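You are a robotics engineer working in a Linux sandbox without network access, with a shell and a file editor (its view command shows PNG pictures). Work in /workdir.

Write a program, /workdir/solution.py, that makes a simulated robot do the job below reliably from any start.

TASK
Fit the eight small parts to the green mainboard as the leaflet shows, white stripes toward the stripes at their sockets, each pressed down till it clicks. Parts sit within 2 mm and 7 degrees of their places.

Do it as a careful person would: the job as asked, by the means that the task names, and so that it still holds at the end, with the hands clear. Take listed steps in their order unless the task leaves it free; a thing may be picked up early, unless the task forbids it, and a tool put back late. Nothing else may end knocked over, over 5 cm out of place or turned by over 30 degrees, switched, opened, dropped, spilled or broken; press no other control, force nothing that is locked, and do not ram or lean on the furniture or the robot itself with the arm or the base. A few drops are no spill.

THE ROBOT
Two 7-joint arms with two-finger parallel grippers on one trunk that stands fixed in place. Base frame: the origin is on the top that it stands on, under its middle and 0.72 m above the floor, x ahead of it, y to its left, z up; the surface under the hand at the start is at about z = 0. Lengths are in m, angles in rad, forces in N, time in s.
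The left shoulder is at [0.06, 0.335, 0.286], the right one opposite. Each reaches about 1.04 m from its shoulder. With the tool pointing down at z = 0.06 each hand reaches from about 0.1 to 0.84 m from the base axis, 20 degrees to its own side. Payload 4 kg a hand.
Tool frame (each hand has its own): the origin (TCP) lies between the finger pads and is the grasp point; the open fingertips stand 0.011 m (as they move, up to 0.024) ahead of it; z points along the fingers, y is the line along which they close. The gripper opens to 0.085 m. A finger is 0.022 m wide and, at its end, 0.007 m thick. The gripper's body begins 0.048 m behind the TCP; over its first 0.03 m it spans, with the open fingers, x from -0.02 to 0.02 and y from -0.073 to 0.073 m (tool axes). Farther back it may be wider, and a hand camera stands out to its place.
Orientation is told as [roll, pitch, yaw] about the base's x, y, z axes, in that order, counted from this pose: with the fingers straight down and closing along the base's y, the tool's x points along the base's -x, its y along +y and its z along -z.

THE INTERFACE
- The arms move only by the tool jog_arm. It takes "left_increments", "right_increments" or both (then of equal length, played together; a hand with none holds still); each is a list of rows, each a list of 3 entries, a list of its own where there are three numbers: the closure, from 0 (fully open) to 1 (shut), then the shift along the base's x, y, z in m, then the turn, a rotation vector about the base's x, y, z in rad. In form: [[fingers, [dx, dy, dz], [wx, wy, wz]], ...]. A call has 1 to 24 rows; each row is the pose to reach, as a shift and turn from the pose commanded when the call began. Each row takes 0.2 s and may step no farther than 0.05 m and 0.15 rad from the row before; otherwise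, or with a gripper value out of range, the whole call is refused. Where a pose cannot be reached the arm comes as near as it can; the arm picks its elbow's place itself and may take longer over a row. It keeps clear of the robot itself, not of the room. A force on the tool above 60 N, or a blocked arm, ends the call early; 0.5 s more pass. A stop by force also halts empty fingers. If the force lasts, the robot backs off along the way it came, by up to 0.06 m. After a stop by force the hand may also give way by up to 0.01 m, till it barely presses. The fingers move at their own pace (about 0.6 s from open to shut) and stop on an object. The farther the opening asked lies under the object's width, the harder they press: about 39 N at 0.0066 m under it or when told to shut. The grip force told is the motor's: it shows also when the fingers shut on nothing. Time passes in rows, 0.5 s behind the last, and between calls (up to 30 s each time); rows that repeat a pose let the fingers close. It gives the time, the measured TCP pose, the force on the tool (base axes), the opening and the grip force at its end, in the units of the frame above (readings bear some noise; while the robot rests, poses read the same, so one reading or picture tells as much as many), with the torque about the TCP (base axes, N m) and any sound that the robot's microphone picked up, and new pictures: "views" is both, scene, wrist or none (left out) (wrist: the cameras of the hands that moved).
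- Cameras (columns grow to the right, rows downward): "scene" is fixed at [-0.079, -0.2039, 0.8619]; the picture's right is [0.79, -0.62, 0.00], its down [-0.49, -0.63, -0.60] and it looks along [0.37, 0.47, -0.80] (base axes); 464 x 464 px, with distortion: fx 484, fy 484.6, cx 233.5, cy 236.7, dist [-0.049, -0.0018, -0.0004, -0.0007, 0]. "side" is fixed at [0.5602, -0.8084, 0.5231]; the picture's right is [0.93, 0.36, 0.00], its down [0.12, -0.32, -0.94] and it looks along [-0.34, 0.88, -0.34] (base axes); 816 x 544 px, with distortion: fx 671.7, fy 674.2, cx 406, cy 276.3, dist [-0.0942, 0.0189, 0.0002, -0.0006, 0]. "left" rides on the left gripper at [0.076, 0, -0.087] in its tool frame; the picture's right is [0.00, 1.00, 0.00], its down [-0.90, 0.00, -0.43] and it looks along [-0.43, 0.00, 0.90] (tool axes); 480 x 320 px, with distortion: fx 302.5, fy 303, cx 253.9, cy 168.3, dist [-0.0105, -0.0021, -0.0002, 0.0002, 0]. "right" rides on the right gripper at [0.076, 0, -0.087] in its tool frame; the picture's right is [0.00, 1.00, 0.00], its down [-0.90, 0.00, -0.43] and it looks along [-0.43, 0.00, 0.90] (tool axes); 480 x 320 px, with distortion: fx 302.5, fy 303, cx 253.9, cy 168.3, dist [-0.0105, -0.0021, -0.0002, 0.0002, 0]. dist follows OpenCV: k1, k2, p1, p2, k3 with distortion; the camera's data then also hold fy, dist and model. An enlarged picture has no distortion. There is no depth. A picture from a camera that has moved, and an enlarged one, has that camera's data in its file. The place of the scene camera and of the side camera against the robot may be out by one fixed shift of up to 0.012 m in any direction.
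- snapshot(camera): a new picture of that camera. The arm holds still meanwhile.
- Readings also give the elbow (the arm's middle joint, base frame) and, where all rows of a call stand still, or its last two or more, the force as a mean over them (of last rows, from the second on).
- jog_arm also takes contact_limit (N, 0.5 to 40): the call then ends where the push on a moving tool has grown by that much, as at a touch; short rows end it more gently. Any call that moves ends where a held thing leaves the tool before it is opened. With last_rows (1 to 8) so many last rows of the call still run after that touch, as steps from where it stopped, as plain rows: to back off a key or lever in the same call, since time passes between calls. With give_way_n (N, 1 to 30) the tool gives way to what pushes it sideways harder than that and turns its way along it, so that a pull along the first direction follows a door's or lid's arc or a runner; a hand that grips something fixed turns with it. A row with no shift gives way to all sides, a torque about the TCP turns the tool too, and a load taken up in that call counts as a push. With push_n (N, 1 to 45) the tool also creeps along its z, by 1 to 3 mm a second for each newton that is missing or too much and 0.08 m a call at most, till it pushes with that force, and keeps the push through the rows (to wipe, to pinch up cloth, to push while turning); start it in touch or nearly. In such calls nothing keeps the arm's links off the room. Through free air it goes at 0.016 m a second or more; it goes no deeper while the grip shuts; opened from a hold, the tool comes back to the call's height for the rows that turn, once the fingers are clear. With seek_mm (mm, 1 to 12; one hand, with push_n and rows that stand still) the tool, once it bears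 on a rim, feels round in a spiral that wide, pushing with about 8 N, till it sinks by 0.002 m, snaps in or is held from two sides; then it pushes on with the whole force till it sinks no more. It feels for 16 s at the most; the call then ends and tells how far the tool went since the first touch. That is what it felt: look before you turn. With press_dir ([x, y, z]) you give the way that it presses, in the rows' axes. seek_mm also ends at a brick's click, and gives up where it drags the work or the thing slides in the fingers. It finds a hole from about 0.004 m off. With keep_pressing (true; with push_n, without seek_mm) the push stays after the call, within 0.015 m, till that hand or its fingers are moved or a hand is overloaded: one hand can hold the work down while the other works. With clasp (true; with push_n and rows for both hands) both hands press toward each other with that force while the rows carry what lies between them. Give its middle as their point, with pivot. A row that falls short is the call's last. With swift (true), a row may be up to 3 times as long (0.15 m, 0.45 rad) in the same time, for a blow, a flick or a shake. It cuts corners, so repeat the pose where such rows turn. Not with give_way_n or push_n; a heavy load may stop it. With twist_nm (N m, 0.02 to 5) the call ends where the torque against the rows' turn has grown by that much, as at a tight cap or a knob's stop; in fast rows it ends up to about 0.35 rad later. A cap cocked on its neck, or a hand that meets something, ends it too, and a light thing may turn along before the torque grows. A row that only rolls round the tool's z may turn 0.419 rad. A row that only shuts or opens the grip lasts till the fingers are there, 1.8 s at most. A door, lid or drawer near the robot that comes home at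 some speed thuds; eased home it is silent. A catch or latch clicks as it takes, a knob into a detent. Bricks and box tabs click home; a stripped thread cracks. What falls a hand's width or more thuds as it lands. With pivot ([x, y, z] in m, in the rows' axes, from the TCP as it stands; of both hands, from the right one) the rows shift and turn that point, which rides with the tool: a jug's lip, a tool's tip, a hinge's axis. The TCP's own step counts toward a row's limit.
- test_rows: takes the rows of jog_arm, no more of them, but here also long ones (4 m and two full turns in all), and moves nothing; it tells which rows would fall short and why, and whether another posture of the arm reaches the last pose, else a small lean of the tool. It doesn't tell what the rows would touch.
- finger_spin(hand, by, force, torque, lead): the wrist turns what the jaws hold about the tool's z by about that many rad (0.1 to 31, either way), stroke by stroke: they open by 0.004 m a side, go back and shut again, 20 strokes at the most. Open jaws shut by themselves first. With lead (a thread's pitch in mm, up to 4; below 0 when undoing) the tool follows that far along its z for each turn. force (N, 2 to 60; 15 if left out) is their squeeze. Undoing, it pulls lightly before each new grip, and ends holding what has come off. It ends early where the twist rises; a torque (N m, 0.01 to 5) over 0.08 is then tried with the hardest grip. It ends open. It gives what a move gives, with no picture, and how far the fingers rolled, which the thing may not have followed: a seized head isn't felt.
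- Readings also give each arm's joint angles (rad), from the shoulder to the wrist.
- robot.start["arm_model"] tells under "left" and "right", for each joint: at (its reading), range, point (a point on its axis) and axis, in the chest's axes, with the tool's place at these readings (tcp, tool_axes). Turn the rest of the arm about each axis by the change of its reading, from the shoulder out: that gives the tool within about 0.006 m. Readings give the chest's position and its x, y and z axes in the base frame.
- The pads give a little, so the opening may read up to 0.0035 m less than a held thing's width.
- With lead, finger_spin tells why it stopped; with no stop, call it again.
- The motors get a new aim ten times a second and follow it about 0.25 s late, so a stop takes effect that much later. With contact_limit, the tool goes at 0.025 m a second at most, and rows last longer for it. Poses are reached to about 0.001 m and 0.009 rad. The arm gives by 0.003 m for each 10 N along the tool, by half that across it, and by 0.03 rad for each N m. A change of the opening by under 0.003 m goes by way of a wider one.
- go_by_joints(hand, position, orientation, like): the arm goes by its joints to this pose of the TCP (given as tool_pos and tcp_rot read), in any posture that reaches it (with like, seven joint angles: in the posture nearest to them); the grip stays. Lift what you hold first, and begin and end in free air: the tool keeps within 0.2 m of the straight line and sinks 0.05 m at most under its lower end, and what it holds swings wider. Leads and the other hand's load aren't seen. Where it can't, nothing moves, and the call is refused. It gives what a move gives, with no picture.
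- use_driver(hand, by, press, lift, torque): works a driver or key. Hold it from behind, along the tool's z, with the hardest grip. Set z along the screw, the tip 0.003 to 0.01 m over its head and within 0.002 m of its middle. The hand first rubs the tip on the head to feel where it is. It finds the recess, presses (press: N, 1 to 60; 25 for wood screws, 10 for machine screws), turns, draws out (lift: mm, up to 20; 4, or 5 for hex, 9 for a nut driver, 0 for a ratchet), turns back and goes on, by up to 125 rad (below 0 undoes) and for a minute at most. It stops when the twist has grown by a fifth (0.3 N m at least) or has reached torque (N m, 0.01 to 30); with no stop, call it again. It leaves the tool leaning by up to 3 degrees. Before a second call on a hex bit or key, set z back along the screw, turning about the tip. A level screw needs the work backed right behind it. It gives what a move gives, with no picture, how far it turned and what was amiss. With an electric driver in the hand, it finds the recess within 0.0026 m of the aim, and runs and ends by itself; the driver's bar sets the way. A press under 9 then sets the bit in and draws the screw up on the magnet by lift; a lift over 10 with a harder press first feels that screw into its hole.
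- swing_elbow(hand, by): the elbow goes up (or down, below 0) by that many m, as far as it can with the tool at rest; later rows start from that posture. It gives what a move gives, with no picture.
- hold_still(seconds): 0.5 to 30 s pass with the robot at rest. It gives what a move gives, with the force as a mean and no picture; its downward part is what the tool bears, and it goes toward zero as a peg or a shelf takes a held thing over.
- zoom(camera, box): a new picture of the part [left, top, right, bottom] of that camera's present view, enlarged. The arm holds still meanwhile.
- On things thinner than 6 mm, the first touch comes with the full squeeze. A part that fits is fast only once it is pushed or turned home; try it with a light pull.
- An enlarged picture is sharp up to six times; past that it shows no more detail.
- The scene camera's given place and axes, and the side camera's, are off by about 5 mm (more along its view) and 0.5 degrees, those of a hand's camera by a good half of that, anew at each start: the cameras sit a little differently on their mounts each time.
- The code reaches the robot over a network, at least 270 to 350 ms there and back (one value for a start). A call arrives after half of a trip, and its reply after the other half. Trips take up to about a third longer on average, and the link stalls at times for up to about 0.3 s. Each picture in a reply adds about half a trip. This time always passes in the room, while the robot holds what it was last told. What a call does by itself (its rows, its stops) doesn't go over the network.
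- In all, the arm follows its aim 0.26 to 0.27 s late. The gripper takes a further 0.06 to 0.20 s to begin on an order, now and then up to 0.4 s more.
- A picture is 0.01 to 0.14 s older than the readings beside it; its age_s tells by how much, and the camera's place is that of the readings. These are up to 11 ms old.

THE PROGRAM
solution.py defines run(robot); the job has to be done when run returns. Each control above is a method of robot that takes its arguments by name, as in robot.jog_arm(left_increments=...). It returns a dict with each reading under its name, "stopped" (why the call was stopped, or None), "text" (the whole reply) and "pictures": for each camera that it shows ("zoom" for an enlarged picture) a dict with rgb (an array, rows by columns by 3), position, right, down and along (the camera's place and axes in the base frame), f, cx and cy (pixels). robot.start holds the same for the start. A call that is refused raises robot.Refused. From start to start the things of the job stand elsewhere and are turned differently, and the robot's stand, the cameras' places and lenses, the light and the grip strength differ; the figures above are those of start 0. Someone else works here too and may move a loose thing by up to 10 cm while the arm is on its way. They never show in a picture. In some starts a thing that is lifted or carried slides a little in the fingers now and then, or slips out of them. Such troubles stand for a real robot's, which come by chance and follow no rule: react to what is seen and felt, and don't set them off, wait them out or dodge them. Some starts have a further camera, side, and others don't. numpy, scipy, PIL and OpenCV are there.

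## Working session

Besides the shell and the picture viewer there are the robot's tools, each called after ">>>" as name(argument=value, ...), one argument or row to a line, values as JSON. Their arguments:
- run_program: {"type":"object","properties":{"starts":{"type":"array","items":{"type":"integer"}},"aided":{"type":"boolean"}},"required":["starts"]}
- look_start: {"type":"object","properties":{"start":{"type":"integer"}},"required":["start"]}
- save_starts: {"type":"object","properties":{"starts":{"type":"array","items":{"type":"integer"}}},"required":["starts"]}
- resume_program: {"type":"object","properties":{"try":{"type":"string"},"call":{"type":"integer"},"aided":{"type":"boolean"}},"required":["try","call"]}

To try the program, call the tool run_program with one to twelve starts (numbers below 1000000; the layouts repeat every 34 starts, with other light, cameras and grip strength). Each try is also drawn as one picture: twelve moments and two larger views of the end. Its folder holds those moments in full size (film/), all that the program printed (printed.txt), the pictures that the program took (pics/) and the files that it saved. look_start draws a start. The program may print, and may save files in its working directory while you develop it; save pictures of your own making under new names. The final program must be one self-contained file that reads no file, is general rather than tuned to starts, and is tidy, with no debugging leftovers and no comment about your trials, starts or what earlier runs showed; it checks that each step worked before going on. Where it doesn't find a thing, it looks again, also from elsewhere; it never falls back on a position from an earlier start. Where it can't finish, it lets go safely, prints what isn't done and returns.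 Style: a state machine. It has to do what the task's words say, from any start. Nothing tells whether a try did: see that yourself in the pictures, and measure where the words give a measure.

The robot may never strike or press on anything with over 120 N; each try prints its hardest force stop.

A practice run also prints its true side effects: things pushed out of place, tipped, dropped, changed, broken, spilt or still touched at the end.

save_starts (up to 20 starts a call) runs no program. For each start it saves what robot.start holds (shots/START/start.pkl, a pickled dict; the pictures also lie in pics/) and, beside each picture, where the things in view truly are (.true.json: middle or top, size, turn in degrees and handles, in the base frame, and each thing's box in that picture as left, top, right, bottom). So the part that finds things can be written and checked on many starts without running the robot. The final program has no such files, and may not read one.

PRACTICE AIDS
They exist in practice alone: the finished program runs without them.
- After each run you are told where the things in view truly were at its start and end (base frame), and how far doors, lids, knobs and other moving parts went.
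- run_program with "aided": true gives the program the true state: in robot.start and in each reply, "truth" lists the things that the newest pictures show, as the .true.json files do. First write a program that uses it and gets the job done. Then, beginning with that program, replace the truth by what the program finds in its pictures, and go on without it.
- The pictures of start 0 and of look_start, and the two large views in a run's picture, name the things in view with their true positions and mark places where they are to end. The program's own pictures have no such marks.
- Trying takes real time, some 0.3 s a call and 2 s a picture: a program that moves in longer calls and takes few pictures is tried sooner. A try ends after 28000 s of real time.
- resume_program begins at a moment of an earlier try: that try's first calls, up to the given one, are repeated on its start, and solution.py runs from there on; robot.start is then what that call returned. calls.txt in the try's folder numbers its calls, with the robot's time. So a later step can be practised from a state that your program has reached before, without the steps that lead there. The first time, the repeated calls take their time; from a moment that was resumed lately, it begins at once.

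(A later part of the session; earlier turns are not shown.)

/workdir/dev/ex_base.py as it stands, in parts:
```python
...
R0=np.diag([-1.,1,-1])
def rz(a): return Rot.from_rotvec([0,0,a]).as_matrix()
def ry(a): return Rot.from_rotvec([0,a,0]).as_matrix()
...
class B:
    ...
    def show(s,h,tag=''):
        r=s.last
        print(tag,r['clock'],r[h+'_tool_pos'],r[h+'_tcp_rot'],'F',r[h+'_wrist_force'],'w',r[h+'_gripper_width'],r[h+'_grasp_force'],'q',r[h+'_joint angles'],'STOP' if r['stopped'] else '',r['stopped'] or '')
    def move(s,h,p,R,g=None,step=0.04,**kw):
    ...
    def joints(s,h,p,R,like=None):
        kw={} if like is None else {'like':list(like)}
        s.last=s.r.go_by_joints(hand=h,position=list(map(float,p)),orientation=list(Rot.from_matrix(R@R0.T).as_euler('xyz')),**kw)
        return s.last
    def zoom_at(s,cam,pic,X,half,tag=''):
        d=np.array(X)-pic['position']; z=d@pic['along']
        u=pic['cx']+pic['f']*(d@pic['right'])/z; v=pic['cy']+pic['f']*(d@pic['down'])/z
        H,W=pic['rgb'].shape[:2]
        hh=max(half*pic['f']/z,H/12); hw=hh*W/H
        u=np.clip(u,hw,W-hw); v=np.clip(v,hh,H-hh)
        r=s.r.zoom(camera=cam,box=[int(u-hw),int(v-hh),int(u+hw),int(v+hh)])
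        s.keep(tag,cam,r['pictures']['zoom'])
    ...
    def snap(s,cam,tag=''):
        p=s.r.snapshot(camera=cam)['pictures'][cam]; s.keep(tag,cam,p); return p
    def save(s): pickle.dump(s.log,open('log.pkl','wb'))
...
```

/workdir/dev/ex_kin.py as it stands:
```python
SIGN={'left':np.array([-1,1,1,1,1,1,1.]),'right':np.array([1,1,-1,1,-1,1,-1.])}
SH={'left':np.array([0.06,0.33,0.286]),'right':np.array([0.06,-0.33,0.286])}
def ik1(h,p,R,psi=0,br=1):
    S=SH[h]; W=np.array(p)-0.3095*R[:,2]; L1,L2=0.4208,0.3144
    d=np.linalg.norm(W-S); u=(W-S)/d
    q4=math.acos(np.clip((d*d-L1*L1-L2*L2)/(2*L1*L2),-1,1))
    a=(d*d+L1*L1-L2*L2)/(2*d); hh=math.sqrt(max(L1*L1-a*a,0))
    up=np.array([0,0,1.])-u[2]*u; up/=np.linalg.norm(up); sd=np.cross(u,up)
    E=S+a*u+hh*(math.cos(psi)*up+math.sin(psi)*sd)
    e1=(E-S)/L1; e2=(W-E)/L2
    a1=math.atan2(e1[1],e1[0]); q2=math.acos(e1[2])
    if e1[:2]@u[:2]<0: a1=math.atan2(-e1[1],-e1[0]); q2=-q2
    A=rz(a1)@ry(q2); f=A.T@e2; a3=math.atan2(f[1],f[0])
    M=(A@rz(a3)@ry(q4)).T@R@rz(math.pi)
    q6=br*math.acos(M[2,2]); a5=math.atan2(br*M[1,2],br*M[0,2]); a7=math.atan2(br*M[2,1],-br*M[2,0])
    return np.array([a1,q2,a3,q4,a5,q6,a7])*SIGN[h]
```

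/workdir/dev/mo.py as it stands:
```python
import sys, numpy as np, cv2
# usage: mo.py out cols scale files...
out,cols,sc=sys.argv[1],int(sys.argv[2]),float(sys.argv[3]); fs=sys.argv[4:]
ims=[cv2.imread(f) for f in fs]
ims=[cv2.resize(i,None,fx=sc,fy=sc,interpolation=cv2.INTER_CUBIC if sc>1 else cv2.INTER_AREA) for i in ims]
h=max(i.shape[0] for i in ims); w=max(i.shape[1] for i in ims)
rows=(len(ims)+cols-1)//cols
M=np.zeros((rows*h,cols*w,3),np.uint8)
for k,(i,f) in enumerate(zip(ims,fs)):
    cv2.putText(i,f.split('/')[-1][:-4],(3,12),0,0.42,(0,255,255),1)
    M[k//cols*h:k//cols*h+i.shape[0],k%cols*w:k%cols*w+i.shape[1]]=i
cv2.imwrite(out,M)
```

```bash
cd /workdir; head -42 runs/005_start0/printed.txt | cut -c1-400;  python3 dev/mo.py view/a.png 3 0.8 $(ls runs/005_start0/pics/*zoom.png | head -8)
```

```text
want [0.35 0.55 0.25] [-0.649  0.196  0.     1.833 -0.     1.112 -2.493]
 2.7 [0.3501, 0.5496, 0.2498] [-0.003, 0.004, 0.0] F [0.2, 0.2, 1.6] w 0.0853 0.2 q [-0.648, 0.199, 0.005, 1.829, -0.002, 1.117, -2.487]  
clock: 2.7
left_tool_pos: [0.3501, 0.5496, 0.2498]
left_tcp_rot: [-0.003, 0.004, 0.0]
left_wrist_force: [0.2, 0.2, 1.6]
left_ft_torque: [0.0, -0.01, -0.03]
left_gripper_width: 0.0853
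left_grasp_force: 0.2
left_joint angles: [-0.648, 0.199, 0.005, 1.829, -0.002, 1.117, -2.487]
left_elbow: [0.1225, 0.3844, 0.701]
right_tool_pos: [0.3748, 0.0325, 0.2653]
right_tcp_rot: [0.0, 0.0, 0.0]
right_wrist_force: [0.9, -0.1, 0.2]
right_ft_torque: [0.0, 0.0, 0.01]
right_gripper_width: 0.0852
right_grasp_force: 0.1
right_joint angles: [0.853, 0.44, 0.002, 1.428, -0.002, 1.274, 2.29]
right_elbow: [0.1816, -0.1961, 0.6659]
chest position: [-0.0001, -0.0001, 0.2859]
chest axes: [[1.0, 0.0, 0.0], [0.0, 1.0, 0.0], [0.0, 0.0, 1.0]]
want [0.3 0.  0.2] [ 0.942  0.351  0.     1.797 -0.     0.993  2.2  ]
 4.7 [0.2996, -0.0002, 0.1999] [0.0, 0.0, 0.0] F [0.0, 0.5, -1.0] w 0.0852 0.0 q [0.911, 0.351, -0.038, 1.798, 0.016, 0.993, 2.187]  
want [0.3 0.  0.2] [ 0.942  0.351  0.     1.797 -0.     0.993 -2.514]
 22.1 [0.3, 0.0, 0.2002] [-0.003, 0.0, 1.569] F [-0.3, 1.2, -0.2] w 0.0852 0.0 q [0.951, 0.349, 0.014, 1.799, -0.002, 0.99, -2.51]  
 24.0 [0.2999, -0.0005, 0.1999] [0.002, 0.0, 1.571] F [-0.6, -0.7, 0.0] w 0.0216 0.1 q [0.946, 0.351, 0.012, 1.798, -0.007, 0.995, -2.501]  
right hand would fall short: row 1 (row 1: the arm would meet the robot's body; short by 0.043 m and 0.0 rad; no clear posture reaches the last pose from here) ['stopped', 'text', 'right hand would fall short', 'truth', 'pictures']
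every row is in reach ['stopped', 'text', 'every row is in reach', 'truth', 'pictures']
right hand would fall short: row 1 (row 1: the arm would meet the robot's body; short by 0.036 m and 0.0 rad; no clear posture reaches the last pose from here) ['stopped', 'text', 'right hand would fall short', 'truth', 'pictures']
want [0.3299 0.27   0.1401] [ 0.982  1.336  0.     0.119 -0.383  1.916  2.07 ]
0 25 43.8 [0.3301, 0.2699, 0.1405] [-0.002, 0.435, -0.003] F [-0.1, 0.0, -0.6] w 0.0849 0.0 q [0.981, 1.337, -0.005, 0.113, -0.375, 1.92, 2.068]  
want [0.2828 0.27   0.123 ] [ 1.215  0.947  0.     0.944 -0.     1.25   1.926]
0 0 48.4 [0.2826, 0.27, 0.1233] [-0.002, 0.0, 0.002] F [0.1, -0.2, 1.2] w 0.0849 0.1 q [1.203, 0.949, -0.028, 0.941, 0.024, 1.253, 1.918]  
want [0.2684 0.27   0.0997] [1.36  0.916 0.    1.129 0.294 1.06  1.641]
0 -15 51.7 [0.2679, 0.2698, 0.0991] [0.002, -0.258, -0.004] F [0.3, -0.9, -1.3] w 0.0849 0.0 q [1.346, 0.916, -0.024, 1.131, 0.312, 1.059, 1.63]  
want [0.288  0.2577 0.123 ] [ 1.201  0.921  0.     1.    -0.     1.22   2.741]
0.8 0 57.3 [0.2882, 0.2573, 0.1227] [0.002, 0.002, 0.801] F [0.0, 0.1, -0.5] w 0.0849 0.0 q [1.175, 0.923, -0.052, 0.998, 0.04, 1.222, 2.723]  
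want [0.3    0.2999 0.1401] [ 1.265  1.391  0.     0.     0.154  2.164 -2.777]
REF it found no way there; nothing moved
want [0.3    0.2528 0.123 ] [ 1.18   0.921 -0.     1.001  0.     1.22  -2.752]
1.57 0 75.8 [0.3001, 0.2528, 0.1227] [-0.002, -0.002, 1.567] F [-0.5, -0.3, 0.8] w 0.0849 0.0 q [1.197, 0.918, 0.045, 1.005, -0.037, 1.216, -2.731]  
want [0.3    0.2242 0.0929] [ 1.055  0.71  -0.     1.69  -0.548  0.411 -2.158]
```

View /workdir/view/a.png

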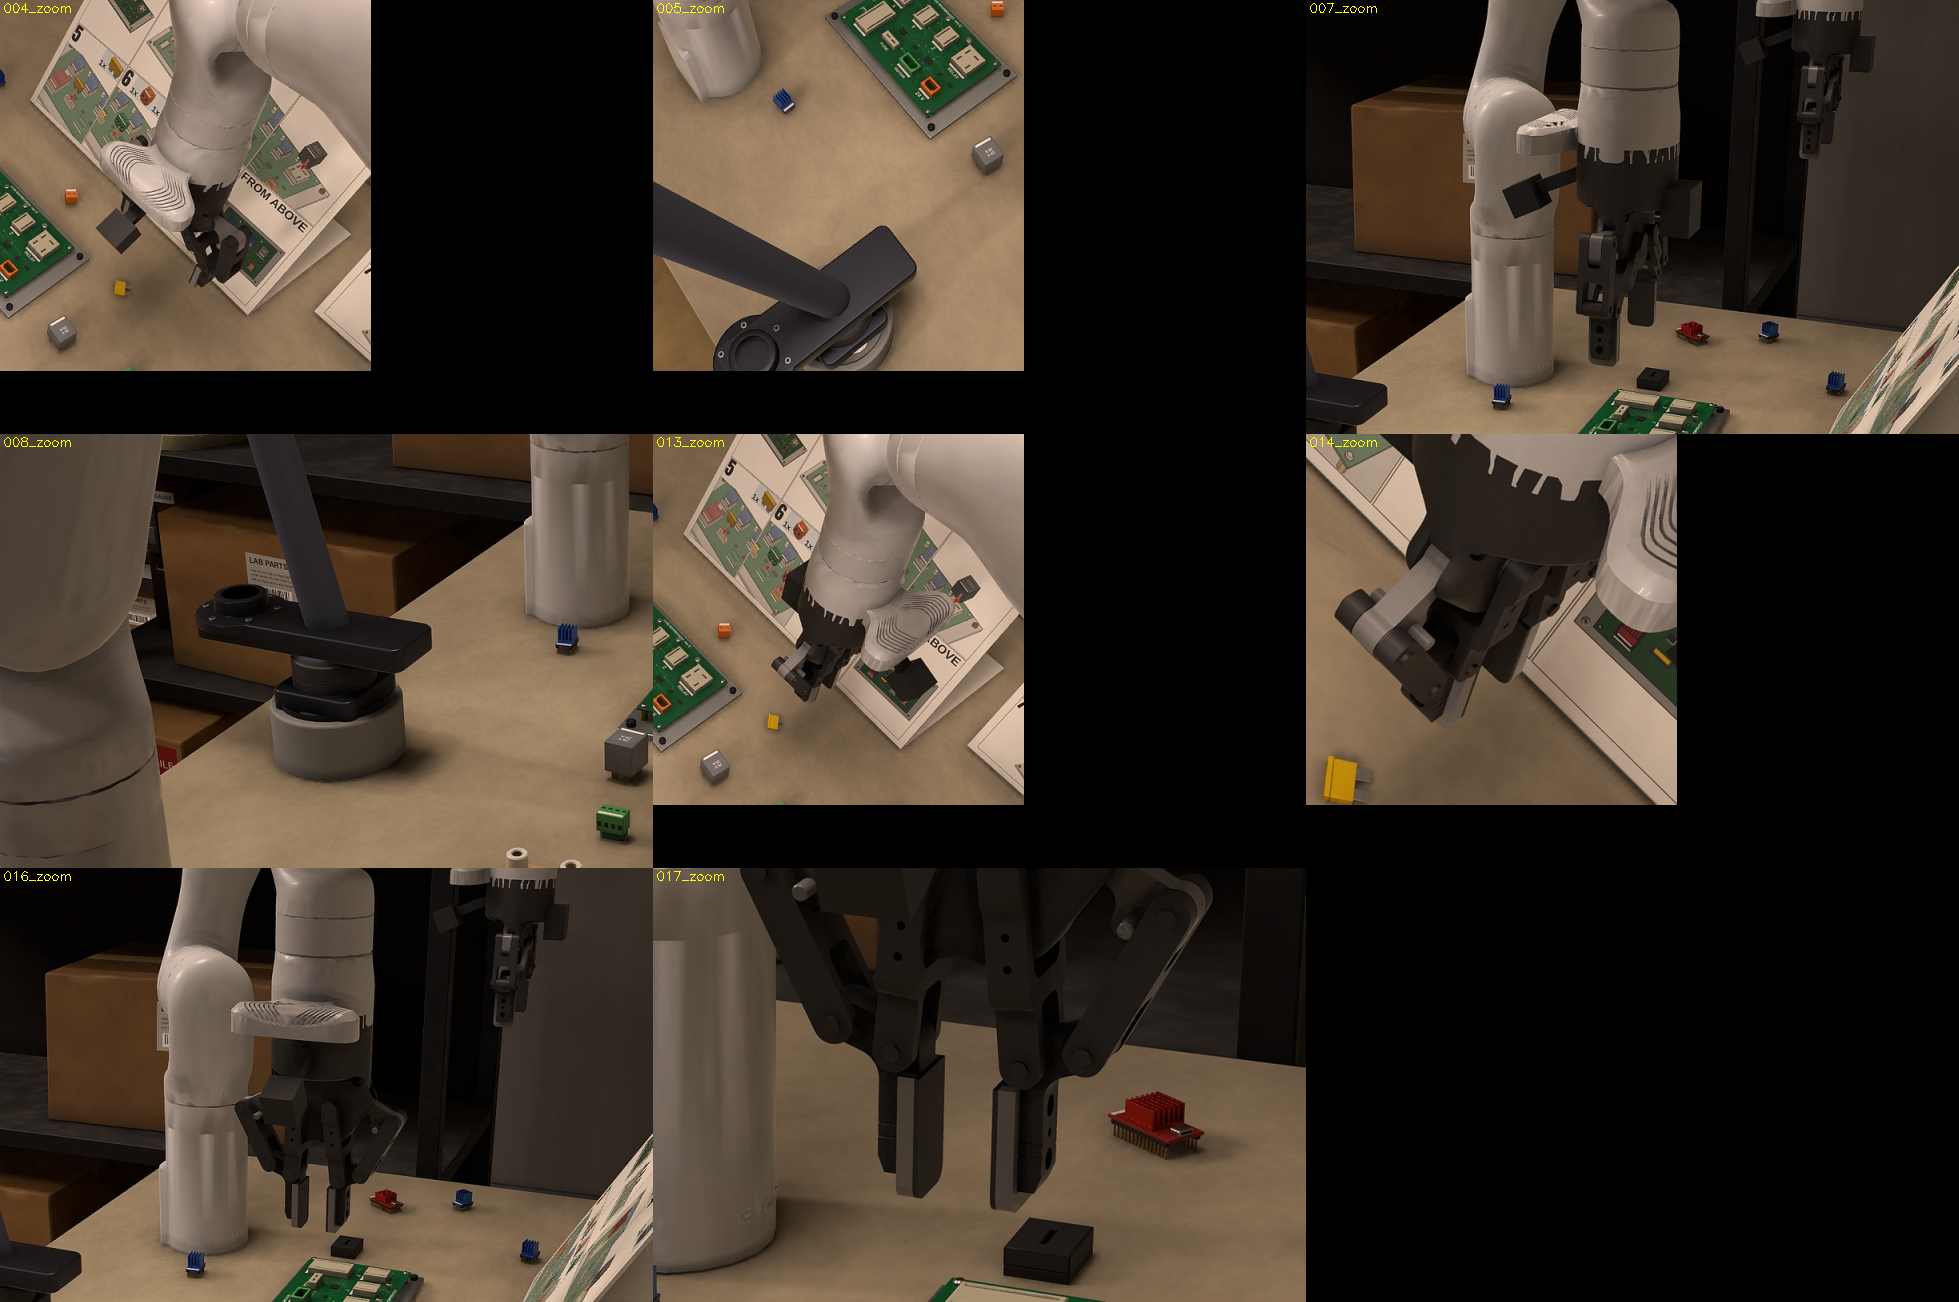

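```bash
cd /workdir; cat > dev/rect.py <<'E'
import pickle, numpy as np, cv2
def proj(pic,X):
    d=X-pic['position']; z=d@pic['along']; x=d@pic['right']/z; y=d@pic['down']/z
    if 'dist' in pic:
        k1,k2,p1,p2,k3=pic['dist']; r2=x*x+y*y; s=1+k1*r2+k2*r2*r2
        x,y=x*s+2*p1*x*y+p2*(r2+2*x*x),y*s+p1*(r2+2*y*y)+2*p2*x*y
    return pic['cx']+pic['f']*x,pic['cy']+pic.get('fy',pic['f'])*y
def ortho(pic,c,yaw,z,W,H,res):
    a,b=np.meshgrid((np.arange(W)-W/2)*res,-(np.arange(H)-H/2)*res)
    X=np.stack([c[0]+a*np.cos(yaw)-b*np.sin(yaw),c[1]+a*np.sin(yaw)+b*np.cos(yaw),z+0*a],-1)
    u,v=proj(pic,X)
    return cv2.remap(pic['rgb'],u.astype('f4'),v.astype('f4'),cv2.INTER_CUBIC)
if __name__=='__main__':
    L=pickle.load(open('runs/005_start0/log.pkl','rb'))
    F=[e['pic'] for e in L if e['tag']=='board full']
    for z in np.arange(0,0.03,0.001):
        O=[cv2.cvtColor(ortho(p,(0.25,0.235),-np.pi/2,z,400,260,0.0005),cv2.COLOR_RGB2GRAY).astype('f4') for p in F]
        O=[cv2.GaussianBlur(o,(0,0),1)-cv2.GaussianBlur(o,(0,0),3) for o in O]
        print(round(z,3),np.abs(np.mean(O,0))[60:200,60:340].mean())
    O=[ortho(p,(0.25,0.235),-np.pi/2,0.015,480,320,0.0005) for p in F]
    O+= [O[0]*0]*(12-len(O))
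    cv2.imwrite('view/a.png',np.vstack([np.hstack(O[i*4:i*4+4]) for i in range(3)])[...,::-1])
E
python3 dev/rect.py | tr '\n' ';'
```

```text
0.0 1.7950195;0.001 1.743267;0.002 1.6923292;0.003 1.5788097;0.004 1.4939932;0.005 1.58644;0.006 1.7085136;0.007 1.7589599;0.008 1.7473071;0.009 1.6952055;0.01 1.7127515;0.011 1.8060589;0.012 1.9330354;0.013 2.0901687;0.014 2.1047869;0.015 1.8994435;0.016 1.6330072;0.017 1.6431828;0.018 1.6142726;0.019 1.5580035;0.02 1.5787879;0.021 1.7643856;0.022 1.923597;0.023 1.9937823;0.024 1.9909451;0.025 1.8883266;0.026 1.8014072;0.027 1.8250514;0.028 1.8345288;0.029 1.8517562;
```

View /workdir/view/a.png

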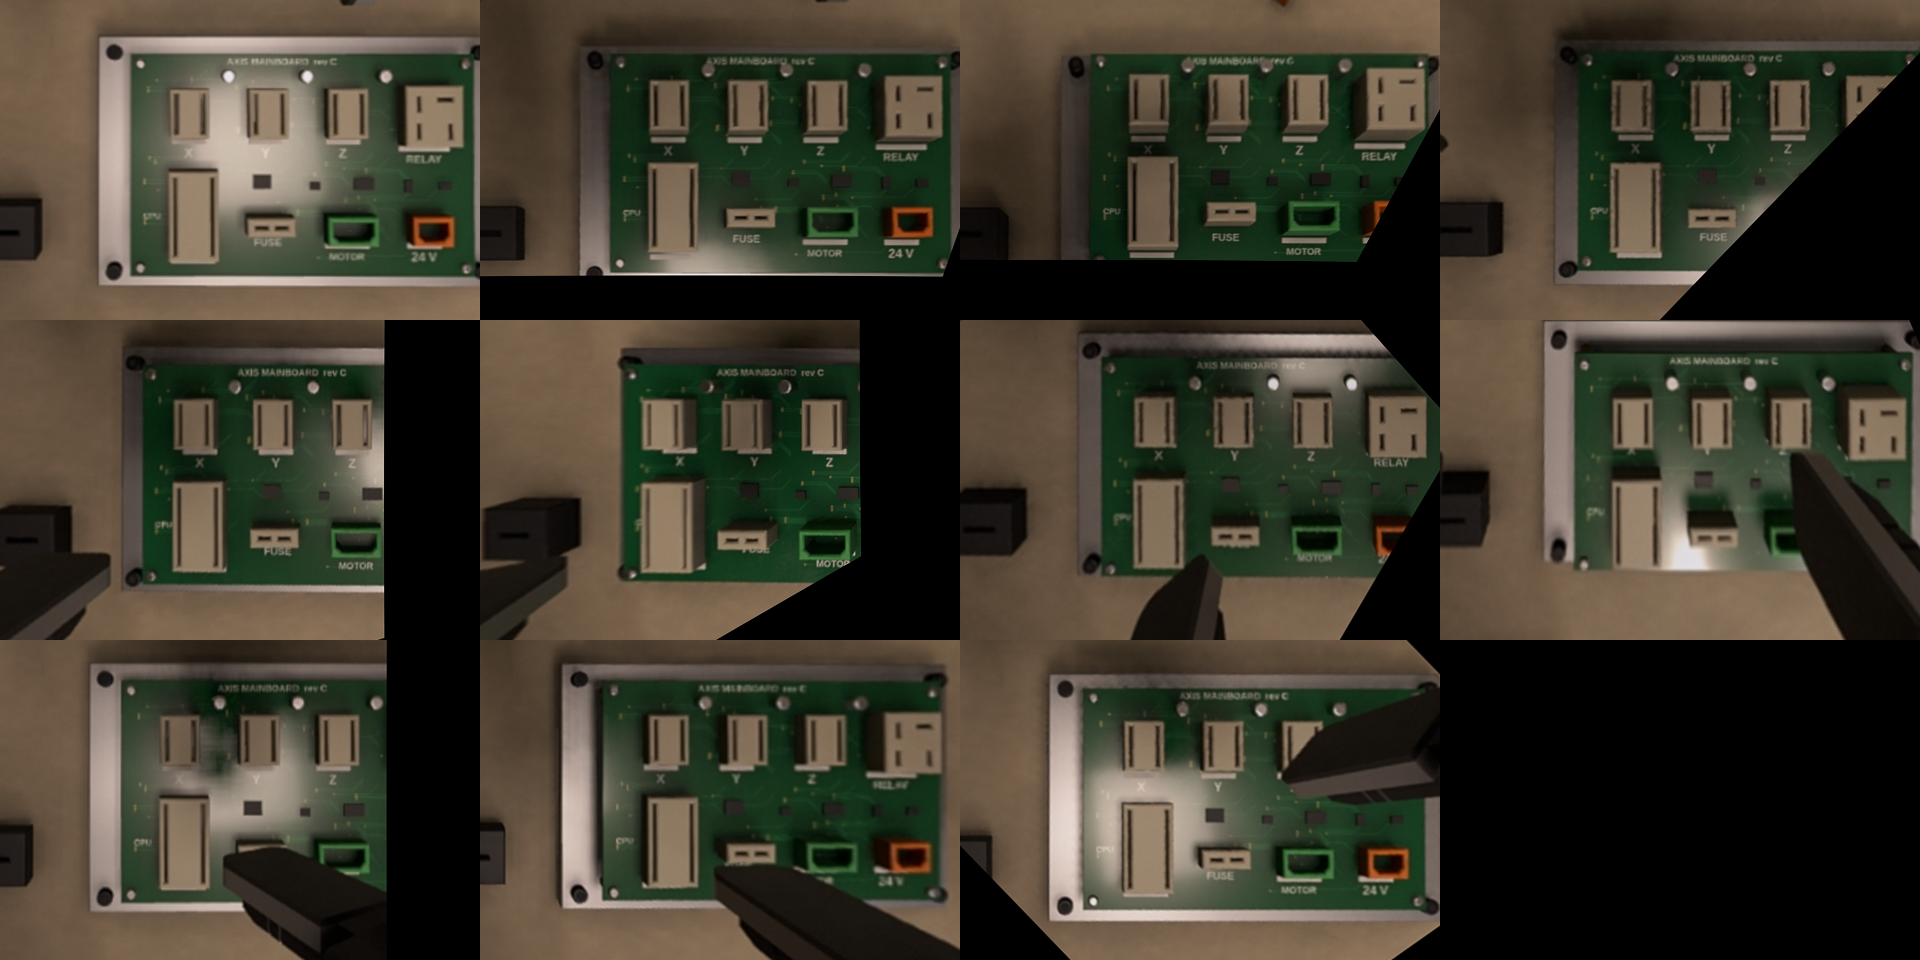

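```bash
cd /workdir; cat dev/ex_base.py dev/ex_kin.py > solution.py; cat >> solution.py <<'E'
def run(robot):
    b=B(robot)
    def go(h,p,R,psi=0,tag=''):
        q=ik1(h,p,R,psi)
        try:
            b.joints(h,p,R,q); b.show(h,tag); return True
        except robot.Refused as e: print('REF',tag,e); return False
    go('left',[0.30,0.6,0.25],R0)
    go('right',[0.3,0.0,0.2],R0)
    c=np.array([0.25,0.20,0.015])
    for yaw,tilt,dist in ((0,25,0.08),(0,0,0.07),(0,-25,0.08),(0.8,0,0.07),(1.57,25,0.08),(1.57,0,0.08),(1.57,-25,0.08),(2.3,0,0.07),(3.14,-10,0.07),(-1.57,25,0.06),(-1.57,0,0.08),(-0.8,15,0.06)):
        R=rz(yaw)@ry(math.radians(tilt))@R0
        p=c-R@np.array([0,0,0.072])-R@np.array([-0.43,0,0.9])*(dist-0.06)
        if go('right',p,R,tag=f'{yaw} {tilt}'):
            pic=b.snap('right','board full')
            for dy in(-0.048,0.048):
                for dx in (-0.025,0.025): b.zoom_at('right',pic,c+[dx,dy,0.005],0.034,'board')
    for name,c in (('plug-in relay',[0.222,0.044,0.017]),('motor connector',[0.245,-0.039,0.011]),('flat fuse',[0.324,0.047,0.002])):
        c=np.array(c)
        for yaw,tilt in ((0,25),(-0.5,-15),(-1.5,-5),(-2.4,-15),(2.5,-15),(1.57,-35),(0.8,-25),(0,0)):
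            R=rz(yaw)@ry(math.radians(tilt))@R0
            p=c-R@np.array([0,0,0.072])
            p[2]=max(p[2],0.075)
            if go('right',p,R,tag=f'{name} {yaw} {tilt}'):
                pic=b.snap('right',name+' full'); b.zoom_at('right',pic,c,0.026,name)
    go('right',[0.3,0.05,0.12],R0)
    for g in (0,0.5,0.7,0.8,1):
        b.move('right',[0.3,0.05,0.12],R0,g=g); b.last=robot.hold_still(seconds=0.5); b.show('right',str(g))
        pic=b.snap('right','finger full'); b.zoom_at('right',pic,[0.3,0.05,0.11],0.03,'finger')
    b.save()
E
```

```text
(no output)
```

>>> run_program(
  starts=[0],
  aided=true,
)

```text
start 0: the program ran to its end; ended at 242 s after 161 calls; force stops 0; side effects: cy pegs was pushed out of place; cy roller1 was pushed out of place; picture: runs/006_start0/film.png
truly, at the start (base frame, m): driver module middle [0.087, 0.237, 0.012], turned 6.0 degrees; driver module middle [0.312, 0.539, 0.012], turned -32.0 degrees; driver module middle [0.415, 0.408, 0.012], turned 167.0 degrees; processor module middle [0.223, 0.507, 0.01], turned -124.0 degrees; plug-in relay middle [0.222, 0.044, 0.017], turned 173.0 degrees; flat fuse middle [0.324, 0.047, 0.002], turned -139.0 degrees; motor connector middle [0.245, -0.039, 0.011], turned 0.0 degrees; power connector middle [0.359, 0.183, 0.011], turned 142.0 degrees; mainboard leaflet middle [0.519, 0.137, 0.133], turned -92.0 degrees; thumb nut middle [0.305, -0.134, 0.022], turned -90.0 degrees; ring roller middle [0.251, -0.122, 0.019], turned -90.0 degrees; thumb nut middle [0.305, -0.186, 0.022], turned -90.0 degrees; ring roller middle [0.213, -0.122, 0.019], turned -90.0 degrees; ring roller middle [0.251, -0.16, 0.019], turned -90.0 degrees; peg holder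 middle [0.265, -0.16, 0.008], turned -90.0 degrees; ring roller middle [0.213, -0.16, 0.019], turned -90.0 degrees
truly, at the end (base frame, m): driver module middle [0.087, 0.237, 0.012], turned 6.0 degrees; driver module middle [0.312, 0.539, 0.012], turned -32.0 degrees; driver module middle [0.415, 0.408, 0.012], turned 167.0 degrees; processor module middle [0.223, 0.507, 0.01], turned -124.0 degrees; plug-in relay middle [0.222, 0.044, 0.017], turned 173.0 degrees; flat fuse middle [0.324, 0.047, 0.002], turned -139.0 degrees; motor connector middle [0.199, 0.015, 0.011], turned -1.0 degrees; power connector middle [0.359, 0.183, 0.011], turned 142.0 degrees; thumb nut middle [0.397, -0.132, 0.022], turned -55.0 degrees; mainboard leaflet middle [0.519, 0.137, 0.133], turned -92.0 degrees; ring roller middle [0.345, -0.153, 0.019], turned -55.0 degrees; ring roller middle [0.332, -0.175, 0.016], turned -92.0 degrees; ring roller middle [0.367, -0.184, 0.019], turned -55.0 degrees; peg holder middle [0.379, -0.177, 0.008], turned -55.0 degrees; thumb nut middle [0.427, -0.175, 0.022], turned -55.0 degrees; ring roller middle [0.336, -0.206, 0.019], turned -55.0 degrees
0.2, -1.0, -0.3] w 0.0852 0.1 q [0.735, 0.497, 0.019, 2.145, -0.473, 0.607, -0.956]  
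REF motor connector 1.57 -35 it found no way there; nothing moved
REF motor connector 0.8 -25 it found no way there; nothing moved
motor connector 0 0 168.0 [0.2455, -0.0388, 0.083] [-0.002, -0.004, -0.002] F [-0.3, 0.3, 0.3] w 0.0852 0.0 q [0.997, 0.457, -0.007, 2.154, 0.014, 0.531, 2.126]  
flat fuse 0 25 172.0 [0.3543, 0.0472, 0.0743] [-0.002, 0.435, -0.003] F [0.0, -0.4, -0.3] w 0.0852 0.0 q [0.689, 0.883, -0.063, 1.372, -0.255, 1.227, 2.529]  
flat fuse -0.5 -15 177.9 [0.3079, 0.056, 0.0751] [-0.004, -0.258, -0.503] F [-0.2, -0.4, 0.6] w 0.0852 0.1 q [1.197, 0.667, 0.04, 1.782, 0.344, 0.752, 1.215]  
flat fuse -1.5 -5 181.6 [0.3239, 0.0536, 0.0748] [0.0, -0.091, -1.504] F [-0.5, -0.4, -0.2] w 0.0852 0.0 q [1.002, 0.695, 0.0, 1.677, 0.072, 0.845, 0.586]  
flat fuse -2.4 -15 185.7 [0.3378, 0.0596, 0.0748] [0.004, -0.256, -2.398] F [0.5, 0.1, 0.0] w 0.0852 0.0 q [0.937, 0.827, 0.028, 1.417, -0.066, 1.152, -0.136]  
flat fuse 2.5 -15 190.5 [0.3392, 0.036, 0.0751] [0.0, -0.265, 2.499] F [0.2, 0.2, 0.0] w 0.0852 0.0 q [0.747, 0.679, 0.007, 1.758, -0.375, 0.792, -1.107]  
flat fuse 1.57 -35 196.5 [0.3242, 0.0052, 0.0752] [-0.005, -0.614, 1.573] F [-1.5, -0.5, -0.7] w 0.0852 0.1 q [0.539, 0.593, 0.005, 2.321, -1.782, 0.532, -0.384]  
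flat fuse 0.8 -25 210.2 [0.3028, 0.0253, 0.0747] [0.0, -0.435, 0.798] F [-1.0, 0.1, 1.0] w 0.0852 0.0 q [1.018, 0.508, -0.033, 2.313, 2.281, 0.155, 0.635]  
flat fuse 0 0 221.3 [0.3242, 0.0476, 0.0751] [-0.005, -0.002, -0.002] F [-0.5, 0.8, -0.3] w 0.0852 0.0 q [0.951, 0.649, -0.014, 1.772, 0.021, 0.723, 2.162]  
 223.6 [0.2997, 0.0501, 0.1202] [-0.004, -0.003, -0.002] F [0.0, 0.0, -1.2] w 0.0852 0.1 q [1.012, 0.55, 0.005, 1.772, 0.003, 0.82, 2.129]  
0 226.1 [0.3007, 0.0497, 0.12] [0.002, 0.004, -0.002] F [-0.1, 0.5, 0.3] w 0.0852 0.1 q [0.998, 0.552, -0.002, 1.772, -0.003, 0.82, 2.142]  
0.5 230.3 [0.2996, 0.05, 0.12] [0.002, 0.004, 0.007] F [0.1, 0.2, -0.8] w 0.0419 0.0 q [0.998, 0.552, -0.005, 1.773, -0.002, 0.819, 2.147]  
0.7 233.8 [0.2995, 0.05, 0.12] [-0.003, -0.004, -0.001] F [0.3, 0.4, 0.3] w 0.0257 0.1 q [1.011, 0.552, 0.002, 1.772, 0.005, 0.82, 2.128]  
0.8 237.3 [0.3001, 0.0502, 0.1199] [0.005, 0.002, -0.002] F [0.4, 0.0, 0.1] w 0.0163 0.1 q [0.998, 0.548, -0.003, 1.777, -0.002, 0.812, 2.138]  
1 240.8 [0.3001, 0.0503, 0.1199] [0.0, -0.005, -0.002] F [0.2, 0.5, 0.5] w 0.0002 31.4 q [1.009, 0.55, 0.002, 1.777, 0.005, 0.813, 2.128]
```

```bash
cd /workdir; cat runs/006_start0/printed.txt | cut -c1-190 | head -32;  python3 dev/mo.py view/a.png 4 1 $(ls runs/006_start0/pics/*zoom.png | tail -n +49 | head -14) $(ls runs/006_start0/pics/*zoom.png | tail -n 4) $(ls runs/006_start0/pics/*right.png | tail -n 2)
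```

```text
 3.2 [0.2996, 0.6001, 0.2494] [0.0, 0.005, 0.005] F [0.2, 0.2, 1.6] w 0.0853 0.2 q [-0.862, 0.194, -0.021, 1.838, 0.009, 1.115, -2.307]  
 5.2 [0.2996, 0.0004, 0.1995] [0.0, -0.002, 0.0] F [0.7, -0.6, -0.2] w 0.0852 0.0 q [0.913, 0.353, -0.037, 1.798, 0.016, 0.991, 2.187]  
0 25 8.2 [0.2794, 0.2004, 0.0997] [-0.004, 0.44, 0.0] F [0.2, 0.3, -0.1] w 0.0852 0.1 q [0.958, 0.998, -0.063, 1.018, -0.318, 1.386, 2.243]  
0 0 12.8 [0.2457, 0.1999, 0.0962] [0.005, 0.002, 0.0] F [-0.9, 0.5, 0.1] w 0.0852 0.1 q [1.213, 0.794, -0.03, 1.37, 0.023, 0.974, 1.895]  
0 -25 18.2 [0.2041, 0.2003, 0.0934] [-0.005, -0.436, 0.002] F [0.7, -0.1, 0.0] w 0.0852 0.0 q [1.527, 0.785, -0.028, 1.515, 0.585, 0.923, 1.218]  
0.8 0 25.9 [0.2472, 0.1967, 0.0958] [0.002, -0.003, 0.799] F [0.2, 0.1, -0.2] w 0.0852 0.1 q [1.206, 0.789, -0.037, 1.382, 0.031, 0.967, 2.69]  
1.57 25 45.2 [0.2501, 0.2304, 0.1001] [0.0, 0.442, 1.573] F [-0.5, 0.6, -0.9] w 0.0852 0.1 q [1.312, 1.292, 0.073, 0.349, 0.058, 1.925, -2.838]  
1.57 0 51.3 [0.25, 0.1911, 0.1045] [0.002, 0.004, 1.571] F [0.5, 0.1, 0.1] w 0.0852 0.0 q [1.22, 0.771, 0.003, 1.382, -0.003, 0.991, -2.787]  
1.57 -25 57.4 [0.2503, 0.154, 0.0927] [0.005, -0.436, 1.569] F [0.4, -0.5, -0.6] w 0.0852 0.1 q [1.068, 0.583, -0.002, 1.986, -0.848, 0.278, -1.855]  
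2.3 0 63.3 [0.2525, 0.1969, 0.0957] [0.002, -0.002, 2.297] F [0.2, 0.0, -0.5] w 0.0852 0.0 q [1.232, 0.794, 0.028, 1.368, -0.026, 0.979, -2.044]  
3.14 -10 69.6 [0.2685, 0.1999, 0.0941] [0.002, -0.173, 3.138] F [-0.2, -0.4, 0.1] w 0.0852 0.1 q [1.103, 0.866, -0.014, 1.237, -0.161, 1.121, -1.04]  
-1.57 25 79.7 [0.2502, 0.1695, 0.0801] [0.0, 0.436, -1.569] F [0.8, 0.4, -0.6] w 0.0852 0.2 q [1.089, 0.628, -0.005, 1.951, -0.855, 0.257, 1.281]  
-1.57 0 85.9 [0.2498, 0.2086, 0.1049] [0.0, 0.002, -1.569] F [-0.5, 0.0, 0.1] w 0.0852 0.0 q [1.218, 0.803, -0.021, 1.318, 0.017, 1.019, 0.332]  
-0.8 15 92.8 [0.2638, 0.1866, 0.0846] [-0.002, 0.26, -0.799] F [-0.1, -0.4, -0.6] w 0.0852 0.1 q [1.059, 0.763, 0.009, 1.524, -0.354, 0.815, 1.529]  
plug-in relay 0 25 99.0 [0.2533, 0.0437, 0.0826] [-0.002, 0.438, -0.002] F [0.2, 0.0, -0.1] w 0.0852 0.0 q [0.81, 0.745, -0.07, 1.662, -0.326, 1.052, 2.48]  
plug-in relay -0.5 -15 105.3 [0.2056, 0.0533, 0.0864] [0.002, -0.263, -0.499] F [-0.1, 0.4, 0.3] w 0.0852 0.1 q [1.375, 0.595, -0.024, 1.888, 0.379, 0.778, 0.96]  
plug-in relay -1.5 -5 109.0 [0.2211, 0.0501, 0.0888] [0.002, -0.087, -1.503] F [-0.5, -0.1, -1.4] w 0.0852 0.1 q [1.187, 0.588, -0.012, 1.848, 0.063, 0.785, 0.396]  
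plug-in relay -2.4 -15 112.9 [0.2356, 0.0561, 0.0863] [-0.002, -0.263, -2.398] F [-0.3, 0.2, 0.1] w 0.0852 0.0 q [1.087, 0.71, 0.016, 1.635, -0.112, 1.049, -0.264]  
plug-in relay 2.5 -15 117.5 [0.2375, 0.0329, 0.0866] [-0.002, -0.262, 2.497] F [0.1, 0.6, 0.1] w 0.0852 0.1 q [0.927, 0.546, 0.021, 1.997, -0.459, 0.653, -1.182]  
REF plug-in relay 1.57 -35 it found no way there; nothing moved
plug-in relay 0.8 -25 126.7 [0.2008, 0.0224, 0.0819] [-0.002, -0.438, 0.803] F [1.0, 0.6, -0.5] w 0.0852 0.1 q [1.325, 0.447, -0.07, 2.429, 1.948, 0.286, 0.649]  
plug-in relay 0 0 134.2 [0.2224, 0.0441, 0.0892] [0.002, -0.002, 0.002] F [0.2, -0.4, 0.2] w 0.0852 0.1 q [1.117, 0.539, -0.059, 1.946, 0.052, 0.656, 1.936]  
motor connector 0 25 138.2 [0.2757, -0.0393, 0.0767] [0.002, 0.436, 0.0] F [-0.6, 1.0, -0.1] w 0.0852 0.0 q [0.656, 0.689, -0.056, 1.824, -0.293, 0.988, 2.642]  
motor connector -0.5 -15 145.0 [0.2288, -0.0302, 0.081] [-0.005, -0.26, -0.498] F [-0.3, 0.0, 0.7] w 0.0852 0.1 q [1.265, 0.499, -0.021, 2.138, 0.468, 0.618, 0.962]  
motor connector -1.5 -5 148.3 [0.2446, -0.0328, 0.0829] [0.002, -0.091, -1.503] F [-0.2, 0.7, -0.5] w 0.0852 0.0 q [1.052, 0.499, -0.007, 2.066, 0.091, 0.651, 0.506]  
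motor connector -2.4 -15 152.2 [0.2586, -0.0271, 0.0805] [0.0, -0.262, -2.403] F [1.0, -0.5, 0.5] w 0.0852 0.1 q [0.942, 0.627, 0.0, 1.85, -0.066, 0.923, -0.157]  
motor connector 2.5 -15 156.5 [0.2596, -0.05, 0.0801] [0.002, -0.26, 2.498] F [-0.2, -1.0, -0.3] w 0.0852 0.1 q [0.735, 0.497, 0.019, 2.145, -0.473, 0.607, -0.956]  
REF motor connector 1.57 -35 it found no way there; nothing moved
REF motor connector 0.8 -25 it found no way there; nothing moved
motor connector 0 0 168.0 [0.2455, -0.0388, 0.083] [-0.002, -0.004, -0.002] F [-0.3, 0.3, 0.3] w 0.0852 0.0 q [0.997, 0.457, -0.007, 2.154, 0.014, 0.531, 2.126]  
flat fuse 0 25 172.0 [0.3543, 0.0472, 0.0743] [-0.002, 0.435, -0.003] F [0.0, -0.4, -0.3] w 0.0852 0.0 q [0.689, 0.883, -0.063, 1.372, -0.255, 1.227, 2.529]  
flat fuse -0.5 -15 177.9 [0.3079, 0.056, 0.0751] [-0.004, -0.258, -0.503] F [-0.2, -0.4, 0.6] w 0.0852 0.1 q [1.197, 0.667, 0.04, 1.782, 0.344, 0.752, 1.215]  
```

View /workdir/view/a.png

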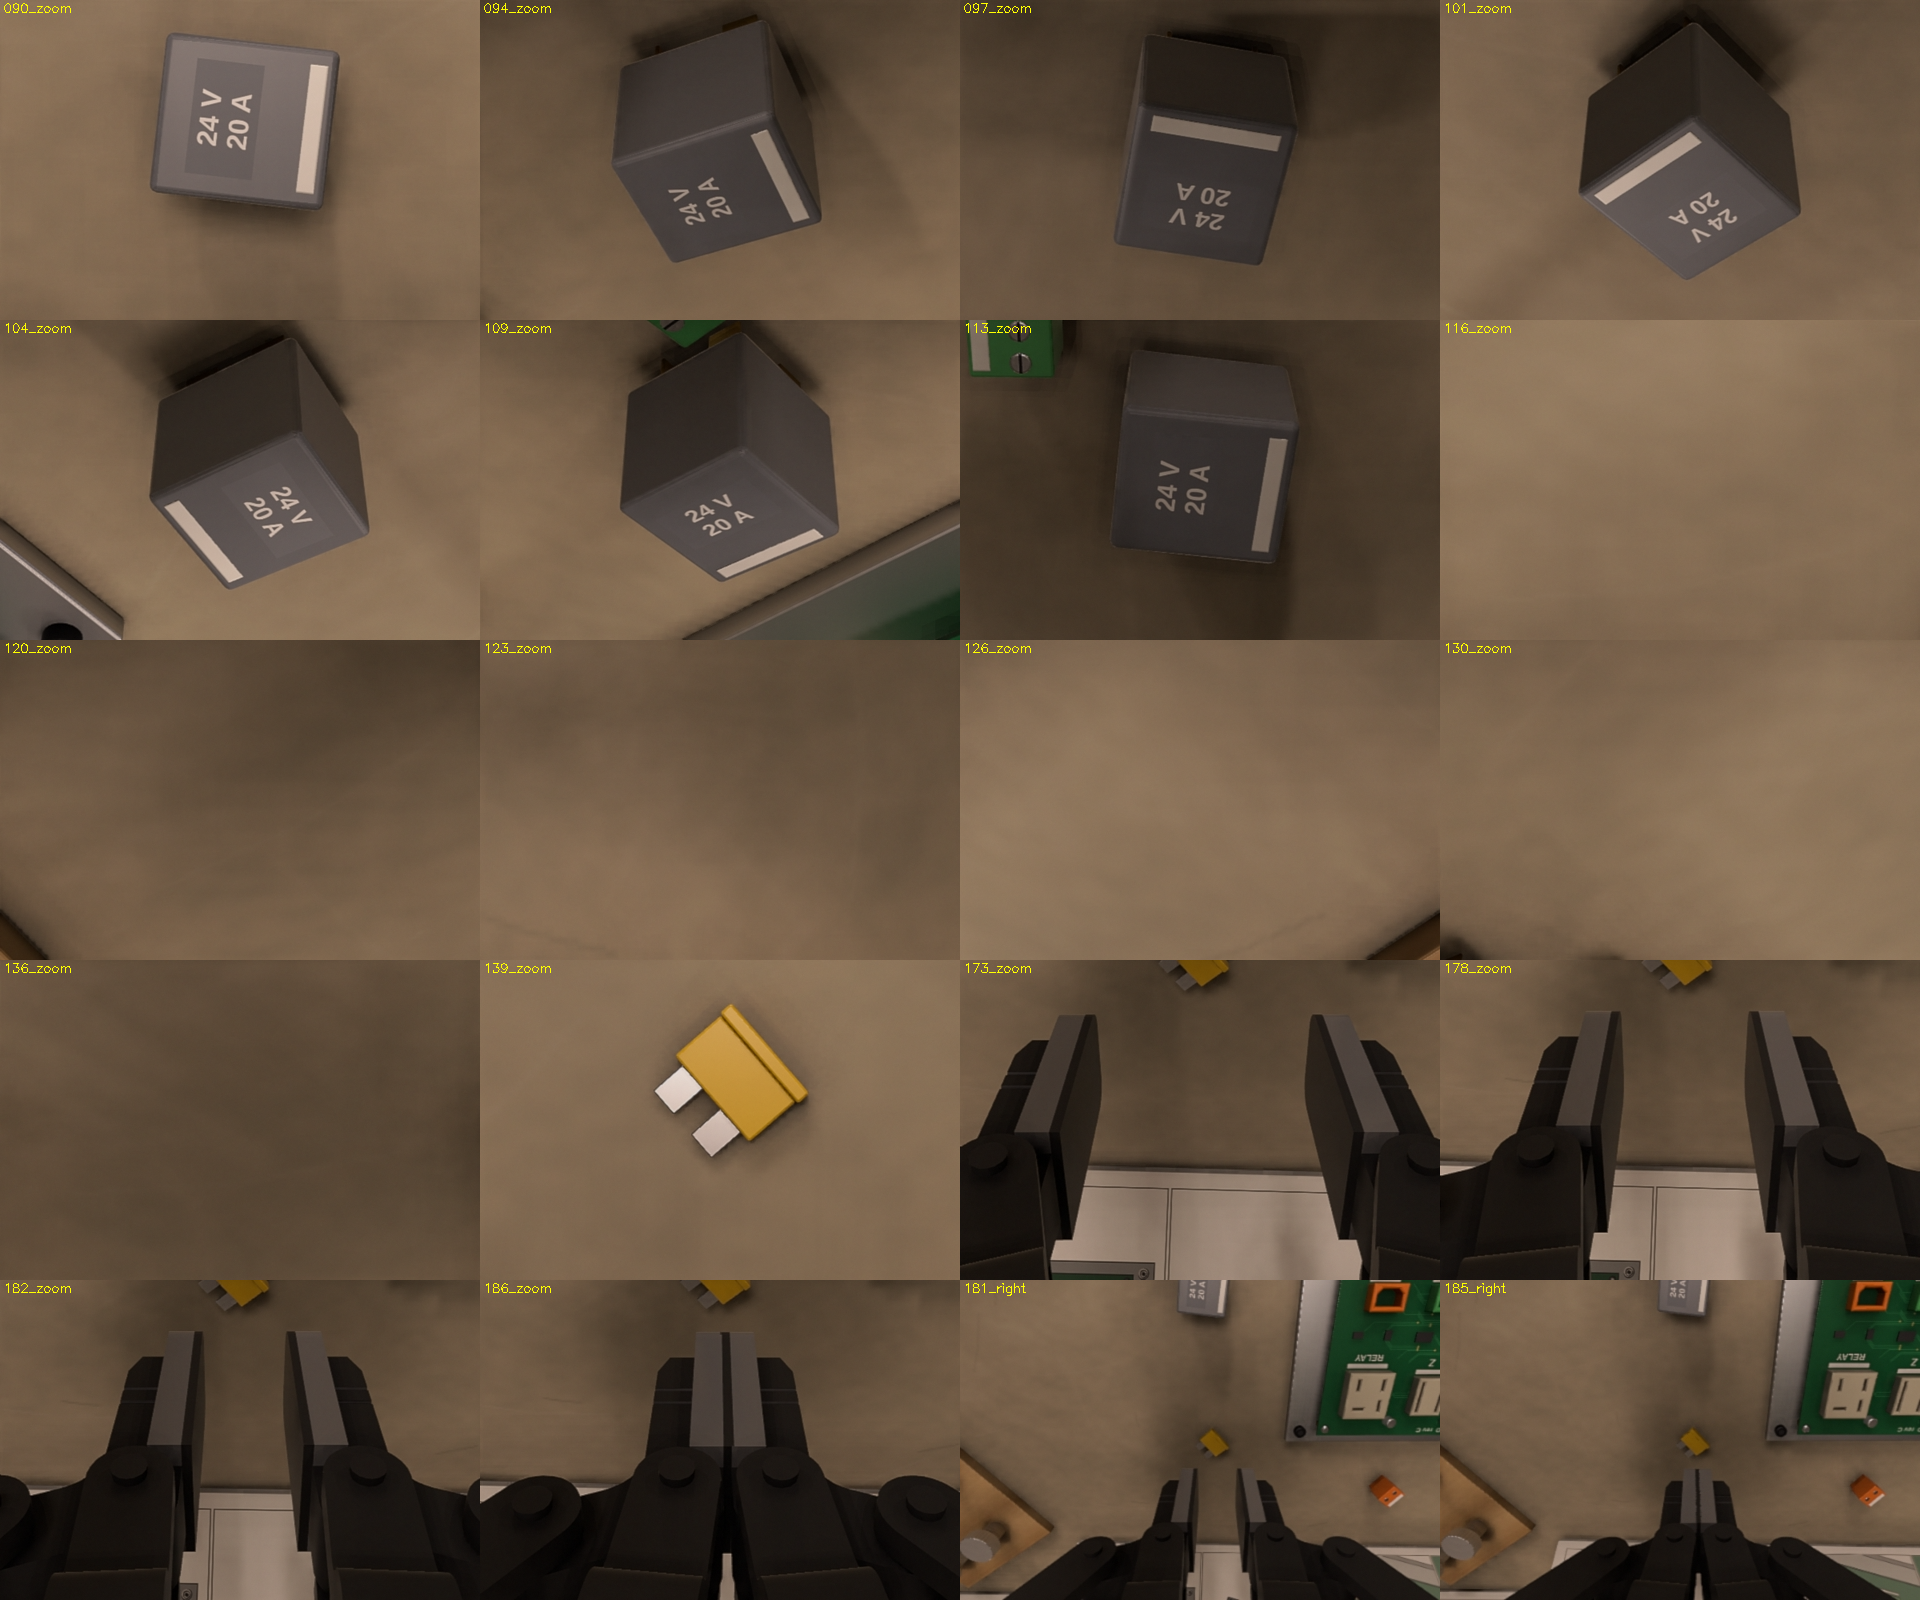

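```bash
cd /workdir; cat > dev/r2.py <<'E'
from rect import *
L=pickle.load(open('runs/006_start0/log.pkl','rb'))
Z=[e['pic'] for e in L if e['tag']=='board']
res=0.000125;W,H=1760,1120
def mos(ps,z):
    O=np.array([ortho(p,(0.25,0.20),-np.pi/2,z,W,H,res) for p in ps]).astype('f4')
    M=(O.min(-1)>3).astype('f4'); M=np.array([cv2.erode(m,np.ones((9,9))) for m in M])[...,None]
    return ((O*M).sum(0)/np.maximum(M.sum(0),1))
o=np.clip(mos(Z[0:4],0.0225)*1.3,0,255).astype('u1')
for x in range(-100,101,10):
    u=int(W/2+x/1000/res); cv2.line(o,(u,0),(u,H),(255,255,0),1) if x%50==0 else None; cv2.putText(o,str(x),(u-10,12),0,0.4,(255,255,255)); 
    for y in range(-60,61,10): cv2.circle(o,(u,int(H/2-y/1000/res)),1,(255,0,255),-1)
for y in range(-60,61,10): cv2.putText(o,str(y),(2,int(H/2-y/1000/res)+4),0,0.4,(255,255,255))
cv2.imwrite('view/a.png',o[...,::-1])
E
PYTHONPATH=dev python3 dev/r2.py;  python3 dev/mo.py view/b.png 4 1 $(ls runs/006_start0/pics/*zoom.png | sed -n '9,12p;25,28p')
```

```text
Traceback (most recent call last):
  File "/workdir/dev/r2.py", line 1, in <module>
    from rect import *
  File "/workdir/dev/rect.py", line 1, in <module>
    import pickle, numpy as np, cv2
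ModuleNotFoundError: No module named 'cv2'
```

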